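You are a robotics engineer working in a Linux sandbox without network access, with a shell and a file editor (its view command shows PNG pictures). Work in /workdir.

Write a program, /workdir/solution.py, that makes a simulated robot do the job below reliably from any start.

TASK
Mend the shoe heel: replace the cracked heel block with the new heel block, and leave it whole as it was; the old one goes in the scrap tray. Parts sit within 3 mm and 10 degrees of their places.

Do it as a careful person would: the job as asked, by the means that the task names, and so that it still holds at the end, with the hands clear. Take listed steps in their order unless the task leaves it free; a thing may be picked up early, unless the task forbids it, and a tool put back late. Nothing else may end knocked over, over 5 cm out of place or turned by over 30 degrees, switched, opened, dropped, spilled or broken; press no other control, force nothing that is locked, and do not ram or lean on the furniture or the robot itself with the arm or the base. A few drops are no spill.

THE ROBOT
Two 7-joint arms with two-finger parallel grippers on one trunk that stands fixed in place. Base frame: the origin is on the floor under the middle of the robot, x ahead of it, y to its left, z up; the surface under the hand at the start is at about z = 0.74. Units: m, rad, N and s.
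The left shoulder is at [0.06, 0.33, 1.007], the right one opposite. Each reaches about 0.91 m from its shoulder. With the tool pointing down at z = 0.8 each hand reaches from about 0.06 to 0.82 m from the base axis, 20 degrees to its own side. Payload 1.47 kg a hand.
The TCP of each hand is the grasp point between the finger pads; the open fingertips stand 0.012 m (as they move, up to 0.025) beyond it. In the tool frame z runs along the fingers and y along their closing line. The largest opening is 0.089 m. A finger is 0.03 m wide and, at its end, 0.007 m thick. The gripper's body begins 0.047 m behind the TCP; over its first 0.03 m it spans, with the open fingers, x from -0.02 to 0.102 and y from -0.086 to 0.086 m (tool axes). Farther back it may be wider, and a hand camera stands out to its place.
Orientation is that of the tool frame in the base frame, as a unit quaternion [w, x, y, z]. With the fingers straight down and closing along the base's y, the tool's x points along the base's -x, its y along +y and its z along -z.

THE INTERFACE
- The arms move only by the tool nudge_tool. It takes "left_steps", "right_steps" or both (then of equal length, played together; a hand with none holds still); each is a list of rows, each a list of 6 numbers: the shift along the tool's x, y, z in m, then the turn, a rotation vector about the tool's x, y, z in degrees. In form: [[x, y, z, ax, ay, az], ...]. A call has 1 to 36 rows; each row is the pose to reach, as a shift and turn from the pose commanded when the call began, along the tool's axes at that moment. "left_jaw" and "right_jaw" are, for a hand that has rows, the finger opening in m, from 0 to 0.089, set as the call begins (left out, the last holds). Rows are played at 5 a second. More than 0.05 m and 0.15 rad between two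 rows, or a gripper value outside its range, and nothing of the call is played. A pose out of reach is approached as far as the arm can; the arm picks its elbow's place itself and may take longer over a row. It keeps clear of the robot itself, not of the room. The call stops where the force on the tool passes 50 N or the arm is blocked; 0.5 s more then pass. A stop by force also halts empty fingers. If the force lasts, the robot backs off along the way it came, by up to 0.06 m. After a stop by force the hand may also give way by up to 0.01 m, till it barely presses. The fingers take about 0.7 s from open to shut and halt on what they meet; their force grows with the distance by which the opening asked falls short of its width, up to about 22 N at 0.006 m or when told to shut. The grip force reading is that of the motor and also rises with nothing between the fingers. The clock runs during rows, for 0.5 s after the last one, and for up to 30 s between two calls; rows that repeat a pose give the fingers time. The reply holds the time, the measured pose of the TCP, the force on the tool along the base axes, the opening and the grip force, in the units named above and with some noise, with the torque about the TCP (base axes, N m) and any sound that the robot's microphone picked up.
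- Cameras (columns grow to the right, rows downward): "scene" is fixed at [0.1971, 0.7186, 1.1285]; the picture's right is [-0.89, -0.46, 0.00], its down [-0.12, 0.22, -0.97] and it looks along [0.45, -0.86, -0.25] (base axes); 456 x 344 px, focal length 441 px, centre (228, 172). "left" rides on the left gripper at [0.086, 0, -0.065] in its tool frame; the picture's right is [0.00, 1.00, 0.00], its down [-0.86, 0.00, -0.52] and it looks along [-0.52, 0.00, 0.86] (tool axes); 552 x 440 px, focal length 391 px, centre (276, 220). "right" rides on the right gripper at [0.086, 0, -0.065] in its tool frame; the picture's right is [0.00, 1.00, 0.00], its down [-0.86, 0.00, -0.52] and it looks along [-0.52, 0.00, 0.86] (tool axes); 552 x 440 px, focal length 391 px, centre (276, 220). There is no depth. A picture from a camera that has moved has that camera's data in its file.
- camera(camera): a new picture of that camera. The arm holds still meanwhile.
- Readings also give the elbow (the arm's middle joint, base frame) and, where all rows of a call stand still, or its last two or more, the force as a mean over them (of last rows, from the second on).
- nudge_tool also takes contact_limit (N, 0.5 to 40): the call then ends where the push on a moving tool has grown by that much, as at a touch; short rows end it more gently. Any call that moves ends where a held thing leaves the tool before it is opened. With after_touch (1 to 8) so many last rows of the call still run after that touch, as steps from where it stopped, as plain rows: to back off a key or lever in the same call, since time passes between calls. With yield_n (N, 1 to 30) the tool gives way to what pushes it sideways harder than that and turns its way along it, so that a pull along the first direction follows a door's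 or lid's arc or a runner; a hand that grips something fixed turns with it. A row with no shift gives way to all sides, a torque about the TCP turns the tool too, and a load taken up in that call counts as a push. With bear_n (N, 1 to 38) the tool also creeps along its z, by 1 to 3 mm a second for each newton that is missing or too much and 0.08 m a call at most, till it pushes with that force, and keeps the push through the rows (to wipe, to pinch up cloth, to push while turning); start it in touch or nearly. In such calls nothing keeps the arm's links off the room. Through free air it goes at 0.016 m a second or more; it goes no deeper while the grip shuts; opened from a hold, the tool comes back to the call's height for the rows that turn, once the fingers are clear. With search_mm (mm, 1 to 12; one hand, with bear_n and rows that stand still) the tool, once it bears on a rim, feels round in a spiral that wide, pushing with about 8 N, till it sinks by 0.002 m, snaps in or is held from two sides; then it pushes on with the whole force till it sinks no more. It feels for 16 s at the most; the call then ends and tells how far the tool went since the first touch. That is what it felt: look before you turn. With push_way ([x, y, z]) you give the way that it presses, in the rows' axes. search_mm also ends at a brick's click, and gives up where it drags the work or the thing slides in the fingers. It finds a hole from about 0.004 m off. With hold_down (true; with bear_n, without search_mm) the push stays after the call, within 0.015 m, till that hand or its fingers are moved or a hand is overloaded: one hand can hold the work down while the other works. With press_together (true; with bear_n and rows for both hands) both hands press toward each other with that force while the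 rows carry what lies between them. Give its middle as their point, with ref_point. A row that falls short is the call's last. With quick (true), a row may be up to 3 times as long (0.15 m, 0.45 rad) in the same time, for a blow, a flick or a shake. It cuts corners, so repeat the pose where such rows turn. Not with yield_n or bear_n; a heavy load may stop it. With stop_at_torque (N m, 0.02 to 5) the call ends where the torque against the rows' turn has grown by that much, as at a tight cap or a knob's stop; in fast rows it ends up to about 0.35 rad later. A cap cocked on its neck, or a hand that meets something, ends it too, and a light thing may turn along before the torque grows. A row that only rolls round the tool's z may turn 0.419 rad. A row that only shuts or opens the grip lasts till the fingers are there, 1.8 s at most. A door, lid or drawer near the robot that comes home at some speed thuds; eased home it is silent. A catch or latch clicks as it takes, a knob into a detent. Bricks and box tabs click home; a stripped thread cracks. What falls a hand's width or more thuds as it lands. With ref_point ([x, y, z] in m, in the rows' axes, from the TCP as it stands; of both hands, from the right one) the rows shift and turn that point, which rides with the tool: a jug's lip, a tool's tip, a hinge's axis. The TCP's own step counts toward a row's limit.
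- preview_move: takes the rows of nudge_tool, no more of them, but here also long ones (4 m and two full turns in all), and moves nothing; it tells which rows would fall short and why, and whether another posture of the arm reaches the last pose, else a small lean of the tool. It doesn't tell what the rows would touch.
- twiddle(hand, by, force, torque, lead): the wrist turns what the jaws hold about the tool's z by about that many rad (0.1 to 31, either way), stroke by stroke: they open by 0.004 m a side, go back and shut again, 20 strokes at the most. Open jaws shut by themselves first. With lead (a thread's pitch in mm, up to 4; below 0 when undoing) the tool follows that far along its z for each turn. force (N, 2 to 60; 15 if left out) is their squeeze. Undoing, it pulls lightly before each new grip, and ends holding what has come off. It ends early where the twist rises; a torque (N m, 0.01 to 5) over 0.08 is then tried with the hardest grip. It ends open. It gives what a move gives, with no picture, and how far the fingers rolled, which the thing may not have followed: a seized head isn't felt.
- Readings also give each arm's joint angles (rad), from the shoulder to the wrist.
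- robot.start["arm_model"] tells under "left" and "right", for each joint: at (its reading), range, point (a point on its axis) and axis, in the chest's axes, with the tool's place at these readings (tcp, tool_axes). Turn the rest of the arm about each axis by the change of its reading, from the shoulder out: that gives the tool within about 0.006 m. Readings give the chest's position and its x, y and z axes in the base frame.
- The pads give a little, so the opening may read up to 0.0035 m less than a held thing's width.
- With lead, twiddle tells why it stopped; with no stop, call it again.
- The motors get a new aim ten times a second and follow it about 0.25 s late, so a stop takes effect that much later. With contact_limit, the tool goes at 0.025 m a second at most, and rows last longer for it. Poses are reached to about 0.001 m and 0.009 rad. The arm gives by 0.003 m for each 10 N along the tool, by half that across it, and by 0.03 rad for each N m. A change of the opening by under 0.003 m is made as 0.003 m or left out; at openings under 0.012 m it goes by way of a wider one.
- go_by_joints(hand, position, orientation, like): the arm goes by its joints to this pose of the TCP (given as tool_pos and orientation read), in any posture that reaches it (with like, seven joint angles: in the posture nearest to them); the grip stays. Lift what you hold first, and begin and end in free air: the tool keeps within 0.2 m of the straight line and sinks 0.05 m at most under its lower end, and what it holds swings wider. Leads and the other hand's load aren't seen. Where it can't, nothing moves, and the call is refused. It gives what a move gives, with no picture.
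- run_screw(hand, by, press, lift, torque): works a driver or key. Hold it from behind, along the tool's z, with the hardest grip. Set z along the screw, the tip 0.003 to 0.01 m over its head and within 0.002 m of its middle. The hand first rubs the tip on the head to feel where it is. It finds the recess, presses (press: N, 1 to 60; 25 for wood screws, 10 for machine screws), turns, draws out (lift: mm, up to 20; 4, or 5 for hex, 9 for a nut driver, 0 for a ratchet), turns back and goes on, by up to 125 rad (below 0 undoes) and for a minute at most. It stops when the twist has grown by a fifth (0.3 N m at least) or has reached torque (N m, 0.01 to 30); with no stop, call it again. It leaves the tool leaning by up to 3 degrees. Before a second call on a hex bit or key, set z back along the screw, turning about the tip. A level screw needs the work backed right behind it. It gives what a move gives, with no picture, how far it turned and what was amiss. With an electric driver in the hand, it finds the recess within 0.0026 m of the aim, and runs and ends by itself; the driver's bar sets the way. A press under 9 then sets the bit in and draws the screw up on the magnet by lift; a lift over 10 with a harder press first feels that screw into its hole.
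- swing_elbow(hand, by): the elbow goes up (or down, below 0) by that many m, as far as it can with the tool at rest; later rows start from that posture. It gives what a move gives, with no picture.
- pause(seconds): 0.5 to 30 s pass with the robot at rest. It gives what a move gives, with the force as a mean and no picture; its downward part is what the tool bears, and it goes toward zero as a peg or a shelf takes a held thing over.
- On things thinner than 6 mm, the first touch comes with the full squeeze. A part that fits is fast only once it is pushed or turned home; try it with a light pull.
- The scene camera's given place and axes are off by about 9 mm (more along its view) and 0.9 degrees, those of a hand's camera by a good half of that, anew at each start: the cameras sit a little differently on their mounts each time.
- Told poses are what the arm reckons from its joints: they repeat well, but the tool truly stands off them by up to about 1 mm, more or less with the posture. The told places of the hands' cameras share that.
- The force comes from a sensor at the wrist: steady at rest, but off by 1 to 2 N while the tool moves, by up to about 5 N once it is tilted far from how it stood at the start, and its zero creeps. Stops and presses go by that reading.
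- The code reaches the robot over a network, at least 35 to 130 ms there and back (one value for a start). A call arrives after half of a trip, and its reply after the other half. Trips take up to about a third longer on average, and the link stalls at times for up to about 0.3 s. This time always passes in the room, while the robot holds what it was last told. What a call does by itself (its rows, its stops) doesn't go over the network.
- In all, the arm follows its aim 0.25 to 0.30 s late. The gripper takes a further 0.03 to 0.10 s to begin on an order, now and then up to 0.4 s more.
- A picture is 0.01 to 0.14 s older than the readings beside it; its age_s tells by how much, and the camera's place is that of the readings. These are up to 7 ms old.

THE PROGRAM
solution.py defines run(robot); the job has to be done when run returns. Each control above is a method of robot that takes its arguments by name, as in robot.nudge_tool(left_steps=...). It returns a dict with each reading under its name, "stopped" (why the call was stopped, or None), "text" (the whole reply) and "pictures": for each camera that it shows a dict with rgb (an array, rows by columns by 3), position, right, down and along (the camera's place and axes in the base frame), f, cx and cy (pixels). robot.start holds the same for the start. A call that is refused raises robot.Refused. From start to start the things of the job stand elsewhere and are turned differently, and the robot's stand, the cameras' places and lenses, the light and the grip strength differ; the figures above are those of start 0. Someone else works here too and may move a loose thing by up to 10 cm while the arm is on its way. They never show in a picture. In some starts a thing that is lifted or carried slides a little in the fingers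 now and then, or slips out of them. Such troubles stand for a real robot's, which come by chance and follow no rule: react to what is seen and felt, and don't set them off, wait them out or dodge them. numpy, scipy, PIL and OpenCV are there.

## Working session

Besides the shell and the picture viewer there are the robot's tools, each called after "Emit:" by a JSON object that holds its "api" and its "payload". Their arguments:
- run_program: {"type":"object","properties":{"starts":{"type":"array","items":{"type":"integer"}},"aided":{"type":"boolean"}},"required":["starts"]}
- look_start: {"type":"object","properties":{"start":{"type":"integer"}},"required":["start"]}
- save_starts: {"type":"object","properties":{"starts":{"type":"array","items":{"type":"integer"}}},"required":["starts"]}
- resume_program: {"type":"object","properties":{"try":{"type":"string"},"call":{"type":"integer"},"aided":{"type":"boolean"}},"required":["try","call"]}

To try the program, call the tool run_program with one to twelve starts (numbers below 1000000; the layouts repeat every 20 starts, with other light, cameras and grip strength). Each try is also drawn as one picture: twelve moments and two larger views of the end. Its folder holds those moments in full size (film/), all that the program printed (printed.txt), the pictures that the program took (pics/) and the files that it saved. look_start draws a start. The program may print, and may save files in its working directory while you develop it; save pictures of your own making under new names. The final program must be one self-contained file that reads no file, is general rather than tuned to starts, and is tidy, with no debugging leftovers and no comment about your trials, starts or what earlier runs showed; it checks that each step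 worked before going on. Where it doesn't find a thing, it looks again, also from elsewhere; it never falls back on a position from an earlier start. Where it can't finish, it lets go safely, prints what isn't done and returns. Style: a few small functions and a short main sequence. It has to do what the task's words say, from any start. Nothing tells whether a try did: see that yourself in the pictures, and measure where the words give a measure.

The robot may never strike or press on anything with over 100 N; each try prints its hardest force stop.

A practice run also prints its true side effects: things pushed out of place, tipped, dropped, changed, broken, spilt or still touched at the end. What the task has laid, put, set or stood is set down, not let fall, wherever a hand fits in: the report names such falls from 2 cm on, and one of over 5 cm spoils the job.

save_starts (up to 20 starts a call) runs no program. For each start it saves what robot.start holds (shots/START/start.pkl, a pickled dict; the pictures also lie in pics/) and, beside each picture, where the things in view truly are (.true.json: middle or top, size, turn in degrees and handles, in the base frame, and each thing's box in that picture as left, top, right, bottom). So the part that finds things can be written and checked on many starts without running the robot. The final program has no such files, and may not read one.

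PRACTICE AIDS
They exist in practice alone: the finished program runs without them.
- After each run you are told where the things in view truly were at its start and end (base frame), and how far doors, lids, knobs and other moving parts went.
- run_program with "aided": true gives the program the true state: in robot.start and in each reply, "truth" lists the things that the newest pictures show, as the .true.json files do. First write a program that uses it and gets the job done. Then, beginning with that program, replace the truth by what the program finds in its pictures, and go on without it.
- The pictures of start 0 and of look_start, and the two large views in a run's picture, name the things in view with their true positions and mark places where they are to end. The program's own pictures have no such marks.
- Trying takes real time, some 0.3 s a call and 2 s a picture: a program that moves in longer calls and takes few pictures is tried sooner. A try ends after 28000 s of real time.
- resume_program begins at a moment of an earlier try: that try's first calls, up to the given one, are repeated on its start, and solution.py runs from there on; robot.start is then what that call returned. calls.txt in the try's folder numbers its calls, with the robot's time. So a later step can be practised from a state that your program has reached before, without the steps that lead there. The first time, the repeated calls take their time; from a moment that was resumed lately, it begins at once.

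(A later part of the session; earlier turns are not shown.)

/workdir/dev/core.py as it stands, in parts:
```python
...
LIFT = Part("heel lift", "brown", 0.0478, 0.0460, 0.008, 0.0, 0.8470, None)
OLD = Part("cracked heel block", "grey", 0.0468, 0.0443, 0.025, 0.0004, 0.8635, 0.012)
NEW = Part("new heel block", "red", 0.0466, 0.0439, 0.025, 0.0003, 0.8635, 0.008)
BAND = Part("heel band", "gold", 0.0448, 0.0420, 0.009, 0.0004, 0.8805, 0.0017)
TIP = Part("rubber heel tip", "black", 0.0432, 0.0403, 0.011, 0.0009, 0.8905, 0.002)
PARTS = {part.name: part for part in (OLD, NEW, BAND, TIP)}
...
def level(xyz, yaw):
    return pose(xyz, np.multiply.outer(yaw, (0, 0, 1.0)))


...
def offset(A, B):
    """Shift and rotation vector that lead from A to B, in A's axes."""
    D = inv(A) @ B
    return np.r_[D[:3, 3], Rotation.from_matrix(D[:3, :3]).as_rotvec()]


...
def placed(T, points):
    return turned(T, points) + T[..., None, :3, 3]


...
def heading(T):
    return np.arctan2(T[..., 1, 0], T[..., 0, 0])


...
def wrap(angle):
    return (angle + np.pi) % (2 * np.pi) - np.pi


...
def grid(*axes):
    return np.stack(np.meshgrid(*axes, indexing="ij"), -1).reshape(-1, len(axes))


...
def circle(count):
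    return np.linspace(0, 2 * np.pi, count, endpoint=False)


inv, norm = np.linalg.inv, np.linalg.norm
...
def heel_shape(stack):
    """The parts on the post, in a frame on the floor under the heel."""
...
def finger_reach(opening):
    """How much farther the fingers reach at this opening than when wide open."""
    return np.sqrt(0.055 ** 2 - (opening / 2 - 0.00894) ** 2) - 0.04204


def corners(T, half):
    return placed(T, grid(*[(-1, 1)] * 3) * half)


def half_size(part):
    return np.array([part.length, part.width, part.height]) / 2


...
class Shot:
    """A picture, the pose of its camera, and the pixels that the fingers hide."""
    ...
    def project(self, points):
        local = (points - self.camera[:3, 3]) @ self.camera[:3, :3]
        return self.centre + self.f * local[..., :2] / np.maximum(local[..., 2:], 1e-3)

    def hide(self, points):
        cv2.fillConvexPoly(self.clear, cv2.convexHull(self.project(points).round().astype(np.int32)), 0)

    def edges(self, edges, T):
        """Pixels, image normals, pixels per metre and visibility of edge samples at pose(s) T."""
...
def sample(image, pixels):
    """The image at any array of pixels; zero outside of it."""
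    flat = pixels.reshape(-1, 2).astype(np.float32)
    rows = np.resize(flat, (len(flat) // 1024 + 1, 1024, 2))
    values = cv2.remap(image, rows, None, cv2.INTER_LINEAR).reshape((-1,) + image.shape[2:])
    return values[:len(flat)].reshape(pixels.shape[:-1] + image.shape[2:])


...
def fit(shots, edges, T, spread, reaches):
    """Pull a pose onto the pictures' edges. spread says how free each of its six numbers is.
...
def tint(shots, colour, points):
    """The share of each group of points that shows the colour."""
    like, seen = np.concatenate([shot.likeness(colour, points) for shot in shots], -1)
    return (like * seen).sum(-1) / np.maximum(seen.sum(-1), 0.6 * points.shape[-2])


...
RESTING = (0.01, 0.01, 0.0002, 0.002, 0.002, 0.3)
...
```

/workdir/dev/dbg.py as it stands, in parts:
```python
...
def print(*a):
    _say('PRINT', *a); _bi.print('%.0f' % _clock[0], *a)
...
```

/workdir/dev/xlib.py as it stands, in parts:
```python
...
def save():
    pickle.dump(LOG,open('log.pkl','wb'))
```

```bash
cd /workdir && grep -n -m1 -B26 -A10 "didn't get where" runs/011_start1/log.txt | cut -c1-250; echo ======; grep -n -m1 -B20 -A6 "didn't get where" runs/011_start5/log.txt | cut -c1-250
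```

```text
96- 100.7 c53      l 4 {'left_jaw': 0.0514} [0.4706, 0.2635, 0.7915] F [-0.1, 0.1, 0.1] w 0.0517 j7 9  
97- 102.3 c54      l 5  [0.4704, 0.2639, 0.8416] F [0.1, -0.1, 0.0] w 0.0517 j7 11  
98- 102.3 c54  LOOK #15 left (0.4704 0.2639 0.8416) y1.6 t0.2
99- 102.3 c55    search cracked heel block grey [15] 162  q 0.73 (0.4683 0.2637 0.7684) y1.8 t0.0 ERR 0.3 0.7 0.4 yaw 0.8 (true tilt 0) 0.1s
100- 102.3 c55  >> pick new heel block
101- 107.5 c56      l 22 {'left_jaw': 0.06} [0.3356, -0.2327, 0.8345] F [0.1, 0.0, -0.1] w 0.0596 j7 3  
102- 107.5 c56  LOOK #16 left (0.3356 -0.2327 0.8345) y-88.2 t20.2
103- 107.5 c57    search new heel block red [16] 126  q 0.78 (0.3615 -0.2341 0.7598) y92.8 t21.5 ERR -0.5 -0.1 -1.2 yaw 1.8 (true tilt 25) 0.1s
104- 108.9 c58      l 3 {'left_jaw': 0.06} [0.3316, -0.2318, 0.8336] F [0.3, 0.2, -0.3] w 0.0596 j7 8  
105- 108.9 c58  >> lower (0.3543 -0.2321 0.7773) y-87.7 t22.7
106- 112.3 c59      l 14 {'contact_limit': 4} [0.3548, -0.2321, 0.7776] F [0.3, 0.1, -0.6] w 0.0596 j7 9  
107- 112.3 c59  << left 0.3 mm
108- 112.3 c59  LOOK #17 left (0.3548 -0.2321 0.7776) y-87.6 t22.7
109- 112.3 c60    search new heel block red [17] 126  q 0.58 (0.3617 -0.2336 0.7600) y92.3 t21.1 ERR -0.3 0.4 -1.0 yaw 1.3 (true tilt 25) 0.1s
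110- 112.3 c60    search new heel block red [17] 1435 free q 0.85 (0.3620 -0.2341 0.7606) y91.7 t24.3 ERR 0.0 -0.1 -0.4 yaw 0.7 (true tilt 25) 0.2s
111- 114.7 c61      l 5 {'left_jaw': 0.0} [0.3547, -0.2319, 0.7766] F [0.3, 0.2, -0.2] w 0.0444 j7 10  
112- 114.7 c61  LOOK #18 left (0.3547 -0.2319 0.7766) y-87.5 t22.8
113- 114.7 c62    hold new heel block q 0.81 at [ 2.   0.  17.6] change [0. 0. 0.] [ 0. -0.  0.] bias [-0.1 -0.6  0.4] ERR 0.6 -0.1 -0.6 yaw 1.5 (true tilt 22)
114- 116.6 c63      l 6  [0.343, -0.232, 0.8051] F [0.3, -0.2, -0.6] w 0.0444 j7 9  
115- 116.6 c63  >> mount
116- 123.0 c64      l 29  [0.5236, 0.0293, 0.9551] F [0.2, 0.1, -0.3] w 0.0444 j7 106  
117- 123.0 c64  LOOK #19 left (0.5236 0.0293 0.9551) y75.3 t0.1
118- 123.0 c65    hold new heel block q 0.80 at [ 1.5  0.  18. ] change [ 0.5  0.  -0.5] [ 0.3  0.  -0.3] bias [-0.1 -0.6  0.4] ERR -0.0 -0.2 -0.9 yaw 2.0 (true tilt 1)
119- 123.0 c65    search heel brown [19] 81  q 0.25 (0.5326 0.0647 0.0000) y-92.5 t0.0 ERR 0.6 4.7 0.0 yaw 12.5 (true tilt 0) 0.1s
120- 123.0 c65    search heel brown [19] 18291  q 0.11 (0.5324 0.0600 0.0000) y150.9 t0.0 ERR 0.4 0.0 0.0 yaw -104.1 (true tilt 0) 0.1s
121- 125.3 c66      l 22  [0.5324, 0.0588, 0.8739] F [-4.4, 1.2, 3.9] w 0.0444 j7 101 stopped in row 7 (left hand): the force on the tool passed its limit at 55 N (the readings ['stops so far: 1, the hardest at 55 N']
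122: 125.3 c66  PRINT Trying again: the left arm didn't get where it was sent.
123- 125.3 c66  >> recover new heel block
124- 127.0 c67      l 5  [0.5322, 0.0591, 0.9244] F [0.0, 0.2, -0.5] w 0.0444 j7 102  ['stops so far: 1, the hardest at 55 N']
125- 127.0 c67  >> mount
126- 128.6 c68      l 5  [0.5242, 0.0296, 0.9558] F [0.1, 0.1, -0.5] w 0.0444 j7 106  ['stops so far: 1, the hardest at 55 N']
127- 128.6 c68  LOOK #20 left (0.5242 0.0296 0.9558) y75.5 t0.6
128- 128.6 c69    hold new heel block q 0.76 at [ 2.  -0.2 10.9] change [-0.5 -0.2  7.1] [-0.1  1.1 -0. ] bias [-0.1 -0.6  0.4] ERR 0.4 -0.4 -1.1 yaw 0.2 (true tilt 0)
129- 128.6 c69    search heel brown [20] 81  q 0.30 (0.5329 0.0646 -0.0000) y-92.4 t0.0 ERR 0.9 3.6 -0.0 yaw 12.6 (true tilt 0) 0.1s
130- 128.6 c69    search heel brown [20] 18291  q 0.26 (0.5337 0.0673 -0.0000) y-94.8 t0.0 ERR 1.7 6.3 -0.0 yaw 10.2 (true tilt 0) 0.1s
131- 130.6 c70      l 22  [0.5314, 0.059, 0.8741] F [-0.3, -0.3, 3.2] w 0.0444 j7 102 stopped in row 6 (left hand): the force on the tool passed its limit at 50 N (the readings ['stops so far: 2, the hardest at 55 N']
132- 130.6 c70  PRINT Trying again: the left arm didn't get where it was sent.
======
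105- 110.6 c59      r 3 {'right_jaw': 0.06} [0.4122, -0.2875, 0.8334] F [-0.3, 0.0, 0.0] w 0.0599 j7 -120  
106- 110.6 c59  >> lower (0.4114 -0.2668 0.7768) y96.8 t20.8
107- 114.0 c60      r 14 {'contact_limit': 4} [0.4116, -0.2668, 0.7766] F [-0.1, -0.1, -0.2] w 0.0599 j7 -132  
108- 114.0 c60  << left -0.2 mm
109- 114.0 c60  LOOK #17 right (0.4116 -0.2668 0.7766) y97.0 t21.0
110- 114.0 c61    search new heel block red [17] 126  q 0.72 (0.4109 -0.2587 0.7599) y-83.1 t20.6 ERR -0.1 -0.7 -1.1 yaw -0.1 (true tilt 22) 0.1s
111- 114.0 c61  >> lower (0.4112 -0.2671 0.7777) y96.8 t21.4
112- 115.3 c62      r 2 {'contact_limit': 3} [0.4116, -0.2667, 0.7778] F [-0.1, -0.3, -0.1] w 0.0599 j7 -132  
113- 115.3 c62  << left 0.1 mm
114- 117.2 c63      r 5 {'right_jaw': 0.0} [0.4116, -0.2667, 0.7777] F [-0.2, -0.2, -0.2] w 0.0444 j7 -132  
115- 117.2 c63  LOOK #18 right (0.4116 -0.2667 0.7777) y96.9 t21.5
116- 117.2 c64    hold new heel block q 0.82 at [ 1.6 -0.  18.8] change [ 0. -0. -0.] [ 0.  0. -0.] bias [ 0.2 -0.  -0.3] ERR 0.2 -0.3 -0.2 yaw -0.1 (true tilt 22)
117- 119.1 c65      r 6  [0.4115, -0.278, 0.8052] F [-0.3, 0.2, -0.8] w 0.0444 j7 -126  
118- 119.1 c65  >> mount
119- 123.2 c66      r 17  [0.5202, 0.0929, 0.9569] F [-0.2, 0.1, -0.4] w 0.0444 j7 -22  
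120- 123.2 c66  LOOK #19 right (0.5202 0.0929 0.9569) y65.8 t0.5
121- 123.2 c67    hold new heel block q 0.73 at [ 1.8 -0.  18.6] change [-0.1 -0.   0.2] [-0.   0.7  0. ] bias [ 0.2 -0.  -0.3] ERR 0.0 -0.4 0.3 yaw -0.2 (true tilt 1)
122- 123.2 c67    search heel brown [19] 81  q 0.09 (0.5329 0.1217 0.0000) y-115.8 t0.0 ERR -0.1 -0.3 0.0 yaw -0.8 (true tilt 0) 0.0s
123- 123.2 c67    search heel brown [19] 18291  q 0.19 (0.5362 0.1272 -0.0000) y-126.2 t0.0 ERR 3.2 5.2 -0.0 yaw -11.2 (true tilt 0) 0.1s
124- 125.3 c68      r 22  [0.4977, 0.0903, 0.8817] F [-2.8, -3.1, 3.8] w 0.0444 j7 -21 stopped in row 7 (right hand): the force on the tool passed its limit at 50 N (the reading ['stops so far: 1, the hardest at 50 N']
125: 125.3 c68  PRINT Trying again: the right arm didn't get where it was sent.
126- 125.3 c68  >> recover new heel block
127- 127.0 c69      r 5  [0.4973, 0.0905, 0.9307] F [-0.1, 0.1, -0.7] w 0.0444 j7 -21  ['stops so far: 1, the hardest at 50 N']
128- 127.0 c69  >> mount
129- 128.7 c70      r 5  [0.5207, 0.0933, 0.9562] F [-0.3, 0.0, -0.5] w 0.0444 j7 -22  ['stops so far: 1, the hardest at 50 N']
130- 128.7 c70  LOOK #20 right (0.5207 0.0933 0.9562) y65.5 t0.3
131- 128.7 c71    hold new heel block q 0.55 at [ 0.2 -0.2 14.8] change [ 1.5 -0.2  3.8] [ 0.5  1.2 -0.3] bias [ 0.2 -0.  -0.3] ERR -1.4 -1.5 2.4 yaw 1.2 (true tilt 32)
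```

```bash
cd /workdir && grep -n -m1 -B26 -A50 "didn't get where" runs/011_start9/log.txt | cut -c1-250; echo ======; head -36 runs/011_start10/log.txt | cut -c1-250
```

```text
153- 135.4 c83      l 5  [0.5351, 0.1573, 0.8416] F [-0.2, 0.0, 0.1] w 0.0516 j7 4  
154- 135.4 c83  LOOK #25 left (0.5351 0.1573 0.8416) y0.5 t0.5
155- 135.4 c84    search cracked heel block grey [25] 162  q 0.73 (0.5338 0.1572 0.7684) y-0.6 t0.0 ERR -0.2 -0.8 0.4 yaw 0.4 (true tilt 0) 0.1s
156- 135.4 c84  >> pick new heel block
157- 139.3 c85      l 16  [0.2996, 0.4208, 1.1287] F [0.2, 0.2, 0.1] w 0.0516 j7 -40  
158- 142.9 c86      r 12 {'right_jaw': 0.06} [0.4467, -0.3937, 0.8322] F [0.1, 0.1, -0.2] w 0.06 j7 -73  
159- 142.9 c86  LOOK #26 right (0.4467 -0.3937 0.8322) y49.4 t18.6
160- 142.9 c87    search new heel block red [26] 135  q 0.75 (0.4476 -0.3666 0.7589) y-130.7 t17.7 ERR 0.6 -0.6 -2.1 yaw -0.7 (true tilt 16) 0.1s
161- 144.3 c88      r 3 {'right_jaw': 0.06} [0.446, -0.3903, 0.8351] F [0.2, 0.0, -0.2] w 0.06 j7 -73  
162- 144.3 c88  >> lower (0.4467 -0.3733 0.7777) y49.7 t16.5
163- 147.6 c89      r 13 {'contact_limit': 4} [0.4469, -0.373, 0.778] F [0.2, 0.1, 0.1] w 0.06 j7 -63  
164- 147.6 c89  << left 0.3 mm
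165- 147.6 c89  LOOK #27 right (0.4469 -0.3730 0.7780) y49.8 t16.2
166- 147.6 c90    search new heel block red [27] 135  q 0.48 (0.4471 -0.3669 0.7588) y-143.9 t17.8 ERR 0.1 -0.9 -2.2 yaw -13.9 (true tilt 16) 0.1s
167- 147.6 c90    search new heel block red [27] 1435 free q 0.79 (0.4483 -0.3665 0.7612) y-130.0 t16.5 ERR 1.3 -0.5 0.2 yaw -0.0 (true tilt 16) 0.1s
168- 149.7 c91      r 5 {'right_jaw': 0.0} [0.4468, -0.3731, 0.7782] F [0.1, 0.2, 0.0] w 0.0444 j7 -63  
169- 149.7 c91  LOOK #28 right (0.4468 -0.3731 0.7782) y49.8 t16.2
170- 149.7 c92    hold new heel block q 0.75 at [ 2.1 -0.  18.2] change [ 0. -0.  0.] [ 0.  0. -0.] bias [-0.1 -0.   0.2] ERR 1.2 -0.4 0.2 yaw -0.3 (true tilt 16)
171- 151.6 c93      r 6  [0.4463, -0.3817, 0.8062] F [0.0, 0.3, -0.6] w 0.0444 j7 -68  
172- 151.6 c93  >> mount
173- 155.4 c94      r 16  [0.5391, -0.0357, 0.9572] F [0.3, 0.1, -0.5] w 0.0444 j7 -82  
174- 155.4 c94  LOOK #29 right (0.5391 -0.0357 0.9572) y102.8 t0.3
175- 155.4 c95    hold new heel block q 0.78 at [ 6.  -0.1 19.2] change [-3.8 -0.1 -1.1] [-0.2  3.4  0. ] bias [-0.1 -0.   0.2] ERR -0.3 1.0 0.9 yaw -0.2 (true tilt 4)
176- 155.4 c95    search heel brown [29] 81  q 0.43 (0.5321 -0.0022 0.0000) y-76.9 t0.0 ERR 0.1 1.8 0.0 yaw 0.1 (true tilt 0) 0.1s
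177- 155.4 c95    search heel brown [29] 18291  q 0.38 (0.5319 -0.0022 0.0000) y-91.2 t0.0 ERR -0.1 1.8 0.0 yaw -14.2 (true tilt 0) 0.1s
178- 157.4 c96      r 22  [0.5359, 0.0041, 0.876] F [-1.4, -1.4, 3.2] w 0.0439 j7 -82 stopped in row 6 (right hand): the force on the tool passed its limit at 50 N (the reading ['stops so far: 1, the hardest at 50 N']
179: 157.4 c96  PRINT Trying again: the right arm didn't get where it was sent.
180- 157.4 c96  >> recover new heel block
181- 159.0 c97      r 5  [0.5353, 0.0024, 0.9251] F [0.2, 0.0, -0.7] w 0.0439 j7 -80  ['stops so far: 1, the hardest at 50 N']
182- 159.0 c97  >> mount
183- 160.8 c98      r 6  [0.5393, -0.0376, 0.9589] F [0.3, 0.0, -0.5] w 0.0439 j7 -80  ['stops so far: 1, the hardest at 50 N']
184- 160.8 c98  LOOK #30 right (0.5393 -0.0376 0.9589) y102.7 t3.4
185- 160.8 c99    hold new heel block q 0.51 at [ 2.4 -0.3 13.6] change [ 3.2 -0.2  5.9] [-0.   0.8 -0. ] bias [-0.1 -0.   0.2] ERR 2.8 -12.1 -14.8 yaw -8.2 (true tilt 78)
186- 160.8 c99    search heel brown [30] 81  q 0.43 (0.5319 -0.0036 0.0000) y12.3 t0.0 ERR -1.1 0.4 0.0 yaw 88.3 (true tilt 0) 0.1s
187- 160.8 c99    search heel brown [30] 18291  q 0.43 (0.5319 -0.0037 0.0000) y12.1 t0.0 ERR -1.1 0.3 0.0 yaw 88.1 (true tilt 0) 0.1s
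188- 164.9 c100     r 16  [0.5625, 0.0022, 0.9546] F [0.2, 0.0, -0.5] w 0.0439 j7 -165  ['stops so far: 1, the hardest at 50 N']
189- 164.9 c100 LOOK #31 right (0.5625 0.0022 0.9546) y-168.0 t4.9
190- 164.9 c101   hold new heel block q 0.47 at [ 8.3  0.  15.9] change [-5.8  0.3 -2.7] [ -0.1 -27.9  -0.1] bias [-0.1 -0.   0.2] ERR 7.7 3.0 -17.9 yaw -8.2 (true tilt 79)
191- 164.9 c101   search heel brown [31] 81  q 0.55 (0.5331 -0.0034 -0.0000) y-77.4 t0.0 ERR 0.1 0.6 -0.0 yaw -1.4 (true tilt 0) 0.1s
192- 169.1 c102     r 17  [0.5423, -0.0435, 0.9375] F [0.1, 0.0, -0.2] w 0.0439 j7 -102  ['stops so far: 1, the hardest at 50 N']
193- 169.1 c102 LOOK #32 right (0.5423 -0.0435 0.9375) y103.1 t23.4
194- 169.1 c103   hold new heel block q 0.47 at [ 4.8  0.3 17.9] change [ 2.5  0.3 -3.3] [ 0.   0.1 -0. ] bias [-0.1 -0.   0.2] ERR 0.2 0.8 -23.0 yaw -2.2 (true tilt 53)
195- 169.1 c103   search heel brown [32] 81  q 0.73 (0.5327 -0.0025 0.0000) y-75.6 t0.0 ERR -0.3 1.5 0.0 yaw 0.4 (true tilt 0) 0.1s
196- 170.7 c104     r 4  [0.5352, -0.0145, 0.9289] F [0.2, 0.0, -0.4] w 0.0439 j7 -101  ['stops so far: 1, the hardest at 50 N']
197- 172.1 c105     r 4  [0.5348, -0.0143, 0.9226] F [0.2, 0.1, -0.3] w 0.0439 j7 -102  ['stops so far: 1, the hardest at 50 N']
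198- 172.1 c105 >> lower (0.5350 -0.0142 0.8781) y104.5 t23.2
199- 175.8 c106     r 25 {'contact_limit': 7} [0.534, -0.0109, 0.8996] F [-0.7, 1.9, 0.3] w 0.0439 j7 -105 stopped in row 16 (right hand): the force on the tool changed by as much as was asked; the ['stops so far: 1, the hardest at 50 N']
200- 175.8 c106 << left 21.5 mm
201- 186.3 c107     r 3 {'bear_n': 8, 'search_mm': 3} [0.5319, -0.0019, 0.8839] F [1.1, 1.1, 0.9] w 0.0439 j7 -105 stopped in row 3 (right hand): it sank and bears again, or is held from two sides; the com ['the right tool went since the first touch:
202- 186.3 c107 PRINT Trying again: the new heel block didn't slide onto the post.
203- 186.3 c107 >> recover new heel block
204- 188.0 c108     r 5  [0.5353, -0.0218, 0.9295] F [0.0, 0.1, -0.5] w 0.0439 j7 -102  ['stops so far: 1, the hardest at 50 N']
205- 188.0 c108 >> mount
206- 189.6 c109     r 5  [0.5416, -0.0416, 0.9407] F [0.0, 0.0, -0.2] w 0.0439 j7 -103  ['stops so far: 1, the hardest at 50 N']
207- 189.6 c109 LOOK #33 right (0.5416 -0.0416 0.9407) y104.8 t23.5
208- 189.6 c110   hold new heel block q 0.47 at [ 4.6  0.6 18. ] change [ 0.1  0.3 -0.2] [-0. -0. -0.] bias [-0.1 -0.   0.2] ERR 1.5 1.7 -24.0 yaw -1.6 (true tilt 53)
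209- 189.6 c110   search heel brown [33] 81  q 0.75 (0.5332 -0.0025 0.0000) y-75.9 t0.0 ERR 0.2 1.5 0.0 yaw 0.1 (true tilt 0) 0.1s
210- 191.2 c111     r 4  [0.5352, -0.0137, 0.9299] F [0.2, 0.0, -0.2] w 0.0439 j7 -100  ['stops so far: 1, the hardest at 50 N']
211- 192.6 c112     r 4  [0.5352, -0.0138, 0.9227] F [0.0, 0.2, -0.1] w 0.0439 j7 -101  ['stops so far: 1, the hardest at 50 N']
212- 192.6 c112 >> lower (0.5353 -0.0140 0.8782) y104.3 t23.2
213- 196.4 c113     r 25 {'contact_limit': 7} [0.5346, -0.0111, 0.8998] F [-1.4, 2.0, 1.7] w 0.0439 j7 -103 stopped in row 16 (right hand): the force on the tool changed by as much as was asked; the ['stops so far: 1, the hardest at 50 N']
214- 196.4 c113 << left 21.6 mm
215- 201.1 c114     r 3 {'bear_n': 8, 'search_mm': 3} [0.5322, 0.0043, 0.8789] F [0.2, 0.5, 1.8] w 0.0439 j7 -100 stopped in row 3 (right hand): it sank and bears again, or is held from two sides; the com ['the right tool went since the first touch: 
216- 202.7 c115     r 4 {'right_jaw': 0.0509} [0.5324, 0.0053, 0.8784] F [0.2, 0.1, 0.1] w 0.0509 j7 -100  ['heard: thud', 'stops so far: 1, the hardest at 50 N']
217- 204.3 c116     r 5  [0.5364, -0.0134, 0.9246] F [0.1, 0.1, -0.1] w 0.0509 j7 -98  ['stops so far: 1, the hardest at 50 N']
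218- 204.3 c116 >> on_heel new heel block
219- 206.0 c117     r 5 {'right_jaw': 0.06} [0.5332, -0.0027, 0.9435] F [0.1, 0.0, 0.0] w 0.06 j7 -78  ['stops so far: 1, the hardest at 50 N']
220- 206.0 c117 LOOK #34 right (0.5332 -0.0027 0.9435) y103.5 t0.3
221- 206.0 c118   search heel brown [34] 81  q 0.03 (0.5315 -0.0041 0.0000) y10.7 t0.0 ERR -0.5 -0.1 0.0 yaw 87.7 (true tilt 0) 0.0s
222- 206.0 c118   search heel red [34] 81  q 0.00 None  0.0s
223- 206.0 c118 PRINT Trying again: the new heel block isn't seen on the heel.
224- 206.0 c118 >> recover new heel block
225- 207.7 c119     r 4 {'right_jaw': 0.067} [0.533, -0.0023, 0.9435] F [0.1, 0.0, 0.0] w 0.0667 j7 -78  ['stops so far: 1, the hardest at 50 N']
226- 209.3 c120     r 5  [0.5332, -0.0024, 0.9938] F [0.1, -0.1, -0.1] w 0.0667 j7 -78  ['stops so far: 1, the hardest at 50 N']
227- 209.3 c120 >> on_heel new heel block
228- 210.7 c121     r 4 {'right_jaw': 0.06} [0.5329, -0.0028, 0.9431] F [0.2, -0.1, 0.1] w 0.06 j7 -79  ['stops so far: 1, the hardest at 50 N']
229- 210.7 c121 LOOK #35 right (0.5329 -0.0028 0.9431) y103.5 t0.1
======
   4.3 c1       l 18  [0.2999, 0.4197, 1.1301] F [-0.1, -0.3, -0.2] w 0.0889 j7 -58  
   6.3 c2       r 7 {'right_jaw': 0.089} [0.3291, -0.2001, 1.1497] F [0.1, -0.1, -0.2] w 0.0889 j7 -123  
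   6.3 c2   LOOK #0 right (0.3291 -0.2001 1.1497) y159.7 t0.2
  10.7 c4       r 16  [0.2999, -0.4198, 1.1301] F [0.2, 0.2, -0.1] w 0.0889 j7 -70  
  14.6 c5       l 16 {'left_jaw': 0.089} [0.3296, 0.2001, 1.1498] F [0.1, 0.0, 0.0] w 0.0889 j7 -113  
  14.6 c5   LOOK #1 left (0.3296 0.2001 1.1498) y-160.0 t0.1
  17.6 c7       l 10 {'left_jaw': 0.089} [0.3505, -0.0005, 1.15] F [0.0, -0.1, 0.1] w 0.0889 j7 -129  
  17.6 c7   LOOK #2 left (0.3505 -0.0005 1.1500) y179.8 t0.1
  17.6 c8     search heel black [0, 1, 2] 18291  q 0.84 (0.6127 0.0862 0.0000) y-106.3 t0.0 ERR 2.7 0.2 0.0 yaw 1.7 (true tilt 0) 0.5s
  17.6 c8     search scrap tray green [0, 1, 2] 18871  q 0.66 (0.6123 0.2528 0.7645) y85.0 t0.0  0.3s
  17.6 c8     search new heel block red [0, 1, 2] 19099  q 0.84 (0.5368 -0.2289 0.7645) y16.4 t0.0 ERR 0.8 0.1 0.5 yaw -0.6 (true tilt 0) 0.4s
  17.6 c8   >> pick rubber heel tip
  24.1 c9       l 14 {'left_jaw': 0.06} [0.612, 0.0848, 0.9701] F [-0.3, -0.1, 0.1] w 0.0601 j7 -96  
  24.1 c9   LOOK #3 left (0.6120 0.0848 0.9701) y-106.1 t0.2
  24.1 c10    search heel black [3] 81  q 0.71 (0.6103 0.0860 0.0001) y-108.2 t0.0 ERR 0.3 -0.0 0.1 yaw -0.2 (true tilt 0) 0.1s
  25.6 c11      l 3 {'left_jaw': 0.06} [0.6094, 0.0841, 0.9711] F [-0.2, -0.2, 0.1] w 0.0601 j7 -98  
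  25.6 c11  >> lower (0.6096 0.0839 0.9109) y-108.2 t0.0
  29.1 c12      l 14 {'contact_limit': 4} [0.61, 0.0844, 0.911] F [0.1, -0.2, -0.1] w 0.0601 j7 -100  
  29.1 c12  << left 0.1 mm
  29.1 c12  LOOK #4 left (0.6100 0.0844 0.9110) y-108.3 t0.1
  29.1 c13    search heel black [4] 81  q 0.30 (0.6108 0.0842 0.0000) y161.7 t0.0 ERR 0.8 -1.8 0.0 yaw -90.3 (true tilt 0) 0.1s
  29.1 c13  PRINT Trying again: the rubber heel tip has moved.
  29.1 c13  >> recover rubber heel tip
  31.0 c14      l 4 {'left_jaw': 0.0671} [0.6099, 0.0843, 0.911] F [0.0, -0.3, 0.0] w 0.0668 j7 -100  
  32.8 c15      l 5  [0.6095, 0.0835, 0.9609] F [-0.1, -0.3, -0.1] w 0.0668 j7 -98  
  32.8 c15  >> on_heel rubber heel tip
  34.0 c16      l 3 {'left_jaw': 0.06} [0.61, 0.086, 0.9709] F [0.1, -0.3, 0.1] w 0.0601 j7 -99  
  34.0 c16  LOOK #5 left (0.6100 0.0860 0.9709) y-108.3 t0.1
  34.0 c17    search heel gold [5] 81  q 0.00 None  0.0s
  34.0 c17    search heel black [5] 81  q 0.75 (0.6100 0.0857 0.0001) y-108.4 t0.0 ERR 0.0 -0.3 0.1 yaw -0.4 (true tilt 0) 0.1s
  34.0 c17  >> pick rubber heel tip
  35.6 c18      l 3 {'left_jaw': 0.06} [0.6103, 0.0836, 0.9707] F [0.1, -0.1, 0.0] w 0.0601 j7 -99  
  35.6 c18  LOOK #6 left (0.6103 0.0836 0.9707) y-108.3 t0.1
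  35.6 c19    search heel black [6] 81  q 0.72 (0.6101 0.0856 0.0001) y-108.4 t0.0 ERR 0.1 -0.4 0.1 yaw -0.4 (true tilt 0) 0.1s
  37.2 c20      l 3 {'left_jaw': 0.06} [0.6094, 0.0835, 0.971] F [0.1, -0.2, -0.1] w 0.0601 j7 -99  
  37.2 c20  >> lower (0.6094 0.0836 0.9109) y-108.4 t0.0
```

```bash
cd /workdir && cat dev/v.py; python3 dev/v.py 011_start1 2 "[19]" raw && cp pics/m.png pics/a.png; python3 dev/v.py 011_start5 2 "[19]" raw && cp pics/m.png pics/b.png; python3 dev/v.py 011_start9 2 "[29]" raw && cp pics/m.png pics/c.png; python3 dev/v.py 011_start10 2 "[4]" raw && cp pics/m.png pics/d.png; python3 -c "
from PIL import Image
ims=[Image.open('pics/%s.png'%k).convert('RGB') for k in 'abcd']
print([i.size for i in ims])
w,h=552,440
M=Image.new('RGB',(2*w,2*h))
for k,i in enumerate(ims): M.paste(i.crop((0,0,i.size[0]//2,i.size[1])).resize((w,h)),((k%2)*w,(k//2)*h))
M.save('pics/m.png')"
```

```text
# montage of logged looks with fitted outlines: v.py RUN cols "[idx]"
import sys,pickle; sys.path.insert(0,'dev')
from p1_vision import *
run=sys.argv[1]; cols=int(sys.argv[2]); log=pickle.load(open(f'runs/{run}/log.pkl','rb')); idx=eval(sys.argv[3]); raw=len(sys.argv)>4
ims=[]
for i in idx:
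    e=log[i]; im=e['pic']['rgb'][...,::-1].copy(); sh=Shot(e['pic'],e['tool']@e['mount'])
    for k,(edges,T,q,name) in enumerate(e.get('found',[])):
        if T is None: continue
        px,_,_,seen=sh.edges(edges,T)
        if not raw:
            for p in px[seen]: cv2.circle(im,tuple(int(v) for v in p.round()),1,(255,255,0) if q>0.5 else (255,0,255),-1)
        cv2.putText(im,'%s %.2f'%(name,q),(4,36+18*k),0,0.5,(255,0,0),1)
    im=cv2.resize(im,(552,440)); cv2.putText(im,f'{i} {e["side"]} t={e["t"]:.0f}',(4,16),0,0.6,(255,0,0),2); ims.append(im)
while len(ims)%cols: ims.append(np.zeros_like(ims[0]))
cv2.imwrite('pics/m.png',np.vstack([np.hstack(ims[i:i+cols]) for i in range(0,len(ims),cols)]))
[(1104, 440), (1104, 440), (1104, 440), (1104, 440)]
```

View /workdir/pics/m.png

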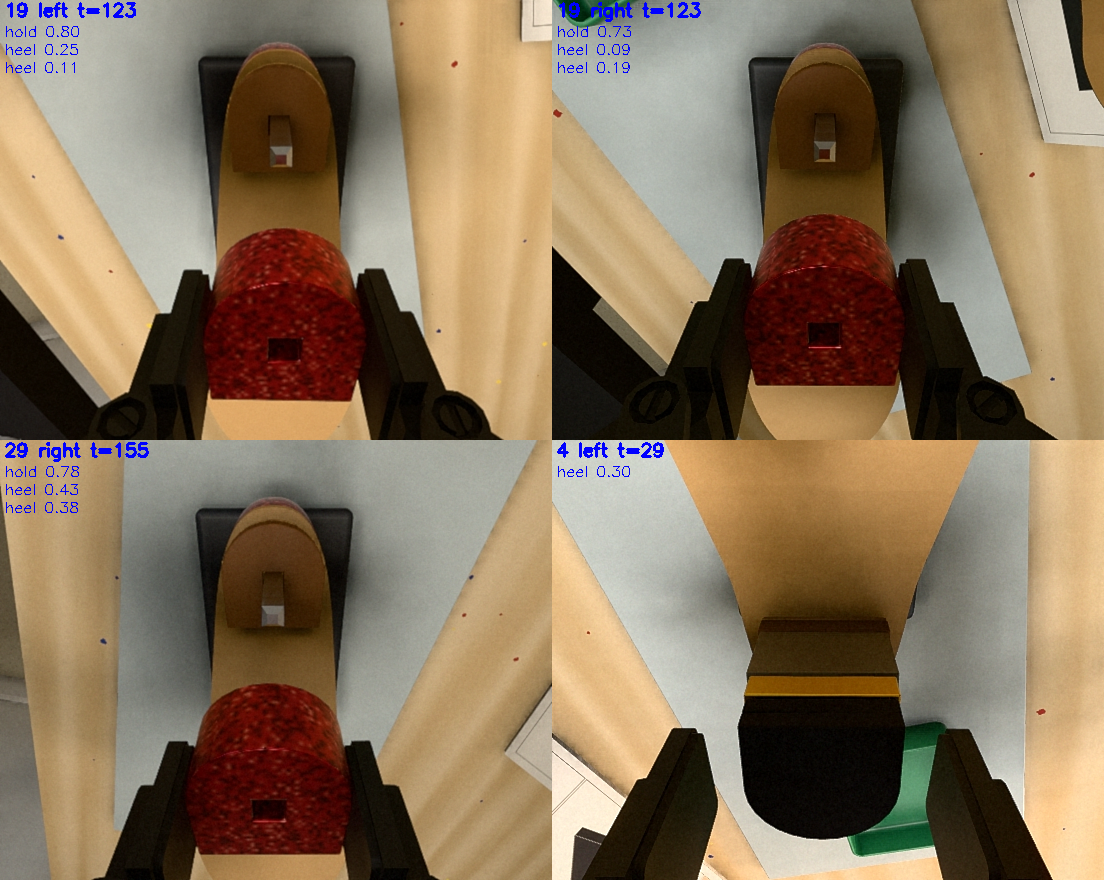

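```bash
cd /workdir && cat > dev/ds.py <<'EOF'
# dataset of logged looks with truth
import pickle,glob,sys,numpy as np
sys.path.insert(0,'dev')
import core as C
from core import *
def shot_of(e):
    sh=Shot(e['pic'],e['tool']@e['mount'])
    for s in (1,-1):
        across=s*(e['opening']/2+np.array([-0.0005,0.016]))
        sh.hide(placed(e['tool'],grid((-0.016,0.018),across,(-0.04,0.011+finger_reach(e['opening'])))))
    if e['part']: sh.hide(corners(e['tool']@e['hold_after'],half_size(PARTS[e['part']])))
    return sh
def looks(pat='runs/0[01]*_start*'):
    for d in sorted(glob.glob(pat)):
        try: log=pickle.load(open(d+'/log.pkl','rb'))
        except Exception: continue
        if not isinstance(log,list): continue
        for i,e in enumerate(log):
            if isinstance(e,dict) and e.get('truth') and 'hold_after' in e:
                yield d[5:],i,e,{t['name']:t for t in e['truth'] if 'centre' in t}
def heel_cases():
    for d,i,e,tr in looks():
        if 'heel lift' not in tr or not any(f[3]=='heel' for f in e.get('found',[])) or e['tool'][2,3]>1.05: continue
        L=tr['heel lift']; stack=[LIFT]
        for p in (OLD,NEW,BAND,TIP):
            t=tr.get(p.name)
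            if t and norm(np.array(t['centre'])-(*L['centre'][:2],p.seat))<0.004: stack.append(p)
        if e['tool'][2,3]<0.95 and not e['part'] and stack[-1] is LIFT: continue
        yield d,i,e,stack,level((*L['centre'][:2],0),np.radians(L['yaw']))
EOF
cat > dev/t5.py <<'EOF'
from ds import *
rows=[]
for d,i,e,stack,T0 in heel_cases():
    if stack[-1] is not LIFT: continue
    sh=shot_of(e); shape=heel_shape(stack)
    T,share=fit([sh],shape.edges,T0,RESTING,np.geomspace(6,2.5,7))
    ti=tint([sh],shape.colour,placed(T,shape.face)); tone=np.exp(np.median(sample(sh.tone,sh.project(placed(T,shape.face))),0))
    o=offset(T0,T); rel=np.degrees(wrap(heading(e['tool'])-heading(T0)))
    print(d,i,'rel %4.0f'%rel,'share %.2f tint %.2f'%(share,ti),tone.round(2),(o[:2]*1000).round(1),np.degrees(o[5]).round(1))
EOF
PYTHONPATH=dev python3 dev/t5.py
```

```text
Traceback (most recent call last):
  File "/workdir/dev/t5.py", line 1, in <module>
    from ds import *
  File "/workdir/dev/ds.py", line 4, in <module>
    import core as C
  File "/workdir/dev/core.py", line 4, in <module>
    import cv2
ModuleNotFoundError: No module named 'cv2'
```

```bash
cd /workdir && echo $PYTHONPATH; python3 dev/t5.py
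```

```text
008_start11 26 rel    0 share 0.67 tint 0.88 [0.35 1.67 2.44] [-0.2  0.1] 0.8
008_start11 27 rel    1 share 0.64 tint 0.88 [0.4  1.62 2.06] [-0.  -0.3] 0.5
008_start11 28 rel    0 share 0.63 tint 0.88 [0.4  1.61 1.99] [-0.1 -0.2] 0.4
008_start2 20 rel   -1 share 0.60 tint 0.82 [0.3  1.59 2.64] [-0.5 -0. ] -0.2
008_start2 21 rel   -0 share 0.61 tint 0.75 [0.3  1.6  2.75] [-0.3 -0.2] -0.5
008_start2 22 rel   -1 share 0.62 tint 0.75 [0.3  1.59 2.64] [-0.6 -0. ] -0.6
008_start2 23 rel   -1 share 0.61 tint 0.75 [0.29 1.6  2.68] [-0.5 -0.3] -0.6
009_start11 23 rel    1 share 0.71 tint 0.88 [0.34 1.68 2.53] [-0.4  0.7] 0.5
009_start17 19 rel  177 share 0.59 tint 0.77 [0.41 1.6  2.05] [-1.5 -0.1] 0.9
009_start17 20 rel -179 share 0.54 tint 0.78 [0.41 1.59 2.02] [-1.2 -0.1] 1.0
009_start2 19 rel   -0 share 0.62 tint 0.75 [0.3  1.6  2.59] [ 0.3 -0.4] -0.5
009_start8 19 rel    0 share 0.77 tint 0.89 [0.29 1.68 2.55] [-0.1  0. ] -0.2
011_start0 20 rel  179 share 0.53 tint 0.88 [0.42 1.5  1.71] [-1.1 -0.6] 0.1
011_start1 19 rel -180 share 0.46 tint 0.32 [0.24 1.76 4.5 ] [-1.1 -0.3] -1.4
011_start1 20 rel -180 share 0.39 tint 0.28 [0.23 1.77 4.49] [-0.1  0.4] 2.1
011_start1 21 rel -179 share 0.34 tint 0.16 [0.24 1.75 4.65] [0.  0.2] 2.4
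011_start1 22 rel -180 share 0.40 tint 0.15 [0.23 1.76 4.67] [ 0.  -0.6] -1.8
011_start1 23 rel -180 share 0.40 tint 0.22 [0.24 1.77 4.58] [ 0.3 -0.7] -1.1
011_start1 24 rel -180 share 0.39 tint 0.25 [0.25 1.74 4.53] [ 0.2 -0.5] 2.6
011_start1 25 rel -180 share 0.40 tint 0.17 [0.24 1.76 4.62] [ 0.1 -0.4] 1.6
011_start1 26 rel  180 share 0.39 tint 0.25 [0.24 1.78 4.57] [ 0.2 -0.2] 1.7
011_start1 27 rel -180 share 0.35 tint 0.25 [0.24 1.78 4.46] [-0.2  0.6] -2.2
011_start1 28 rel -180 share 0.34 tint 0.29 [0.24 1.77 4.52] [0.3 0.4] -2.5
011_start12 19 rel    1 share 0.80 tint 0.79 [0.28 1.69 2.58] [1.2 1.3] -0.0
011_start3 23 rel   -0 share 0.81 tint 0.87 [0.49 1.52 1.47] [0.8 0.3] -0.5
011_start4 24 rel   -0 share 0.72 tint 0.88 [0.42 1.56 1.96] [1.5 0.2] 0.3
011_start5 19 rel -179 share 0.59 tint 0.18 [0.22 1.72 4.84] [0.3 0. ] -0.6
011_start5 20 rel -171 share 0.57 tint 0.12 [0.22 1.7  5.72] [-0.7 -0.6] -1.4
011_start5 21 rel -171 share 0.56 tint 0.00 [0.22 1.72 4.93] [0.1 0.2] -0.2
011_start5 22 rel -171 share 0.56 tint 0.00 [0.22 1.73 5.24] [0. 0.] -0.0
011_start5 23 rel -171 share 0.55 tint 0.00 [0.22 1.73 4.94] [-0.4  0.1] 0.2
011_start5 24 rel -171 share 0.56 tint 0.00 [0.22 1.74 5.12] [-0.5 -0.4] -0.6
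011_start5 25 rel -171 share 0.54 tint 0.00 [0.22 1.73 5.7 ] [-0.2 -0.4] -1.3
011_start5 26 rel -171 share 0.54 tint 0.01 [0.22 1.73 5.63] [-0.4 -0.4] -0.3
011_start5 27 rel -171 share 0.55 tint 0.00 [0.22 1.72 5.04] [-0.2 -0.4] -0.1
011_start5 28 rel -171 share 0.56 tint 0.00 [0.22 1.74 5.03] [-0.6 -0.3] -0.3
011_start6 23 rel    0 share 0.72 tint 0.88 [0.42 1.44 1.62] [ 1.9 -0.4] -0.1
011_start7 23 rel  180 share 0.61 tint 0.62 [0.32 1.63 2.22] [-0.7 -0.4] -0.7
011_start9 29 rel  180 share 0.43 tint 0.84 [0.35 1.61 2.24] [-1.7  0.5] 0.1
011_start9 30 rel  179 share 0.48 tint 0.73 [0.3  1.7  3.05] [-1.7  0.3] -0.5
011_start9 31 rel  -92 share 0.55 tint 0.73 [0.24 1.74 4.01] [-0.5  0.3] -1.3
011_start9 32 rel  179 share 0.75 tint 1.00 [0.4  1.5  1.69] [-1.6  0.1] 0.1
011_start9 33 rel -179 share 0.75 tint 1.00 [0.37 1.51 1.81] [-1.4  0.6] 0.1
011_start9 42 rel  -89 share 0.72 tint 0.88 [0.46 1.55 1.75] [ 0.3 -0.8] 1.8
```

```bash
cd /workdir && cat > dev/t6.py <<'EOF'
from ds import *
want=[('011_start1',19),('011_start9',29),('011_start5',19),('009_start2',19),('011_start9',31),('011_start6',23)]
ims=[]
for d,i,e,stack,T0 in heel_cases():
    if (d,i) not in want: continue
    sh=shot_of(e); shape=heel_shape(stack)
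    T,share=fit([sh],shape.edges,T0,RESTING,np.geomspace(6,2.5,7))
    c=sh.project(placed(T,[(0,0,0.86)]))[0].round().astype(int); r=100; k=2.5
    im=np.clip((e['pic']['rgb']/255.)**0.6*255,0,255).astype(np.uint8)[...,::-1]
    M=np.array([[k,0,k*(r-c[0])],[0,k,k*(r-c[1])]]); im=cv2.warpAffine(im,M,(int(2*r*k),)*2,flags=cv2.INTER_CUBIC)
    px,_,_,seen=sh.edges(shape.edges,T)
    for p in px[seen]: cv2.circle(im,tuple(int(v) for v in (M@np.r_[p,1]).round()),1,(255,255,0),-1)
    cv2.putText(im,f'{d} {i}',(4,16),0,0.6,(255,0,0),2); ims.append(im)
cv2.imwrite('pics/m.png',np.vstack([np.hstack(ims[:3]),np.hstack(ims[3:])]))
EOF
python3 dev/t6.py
```

```text
(no output)
```

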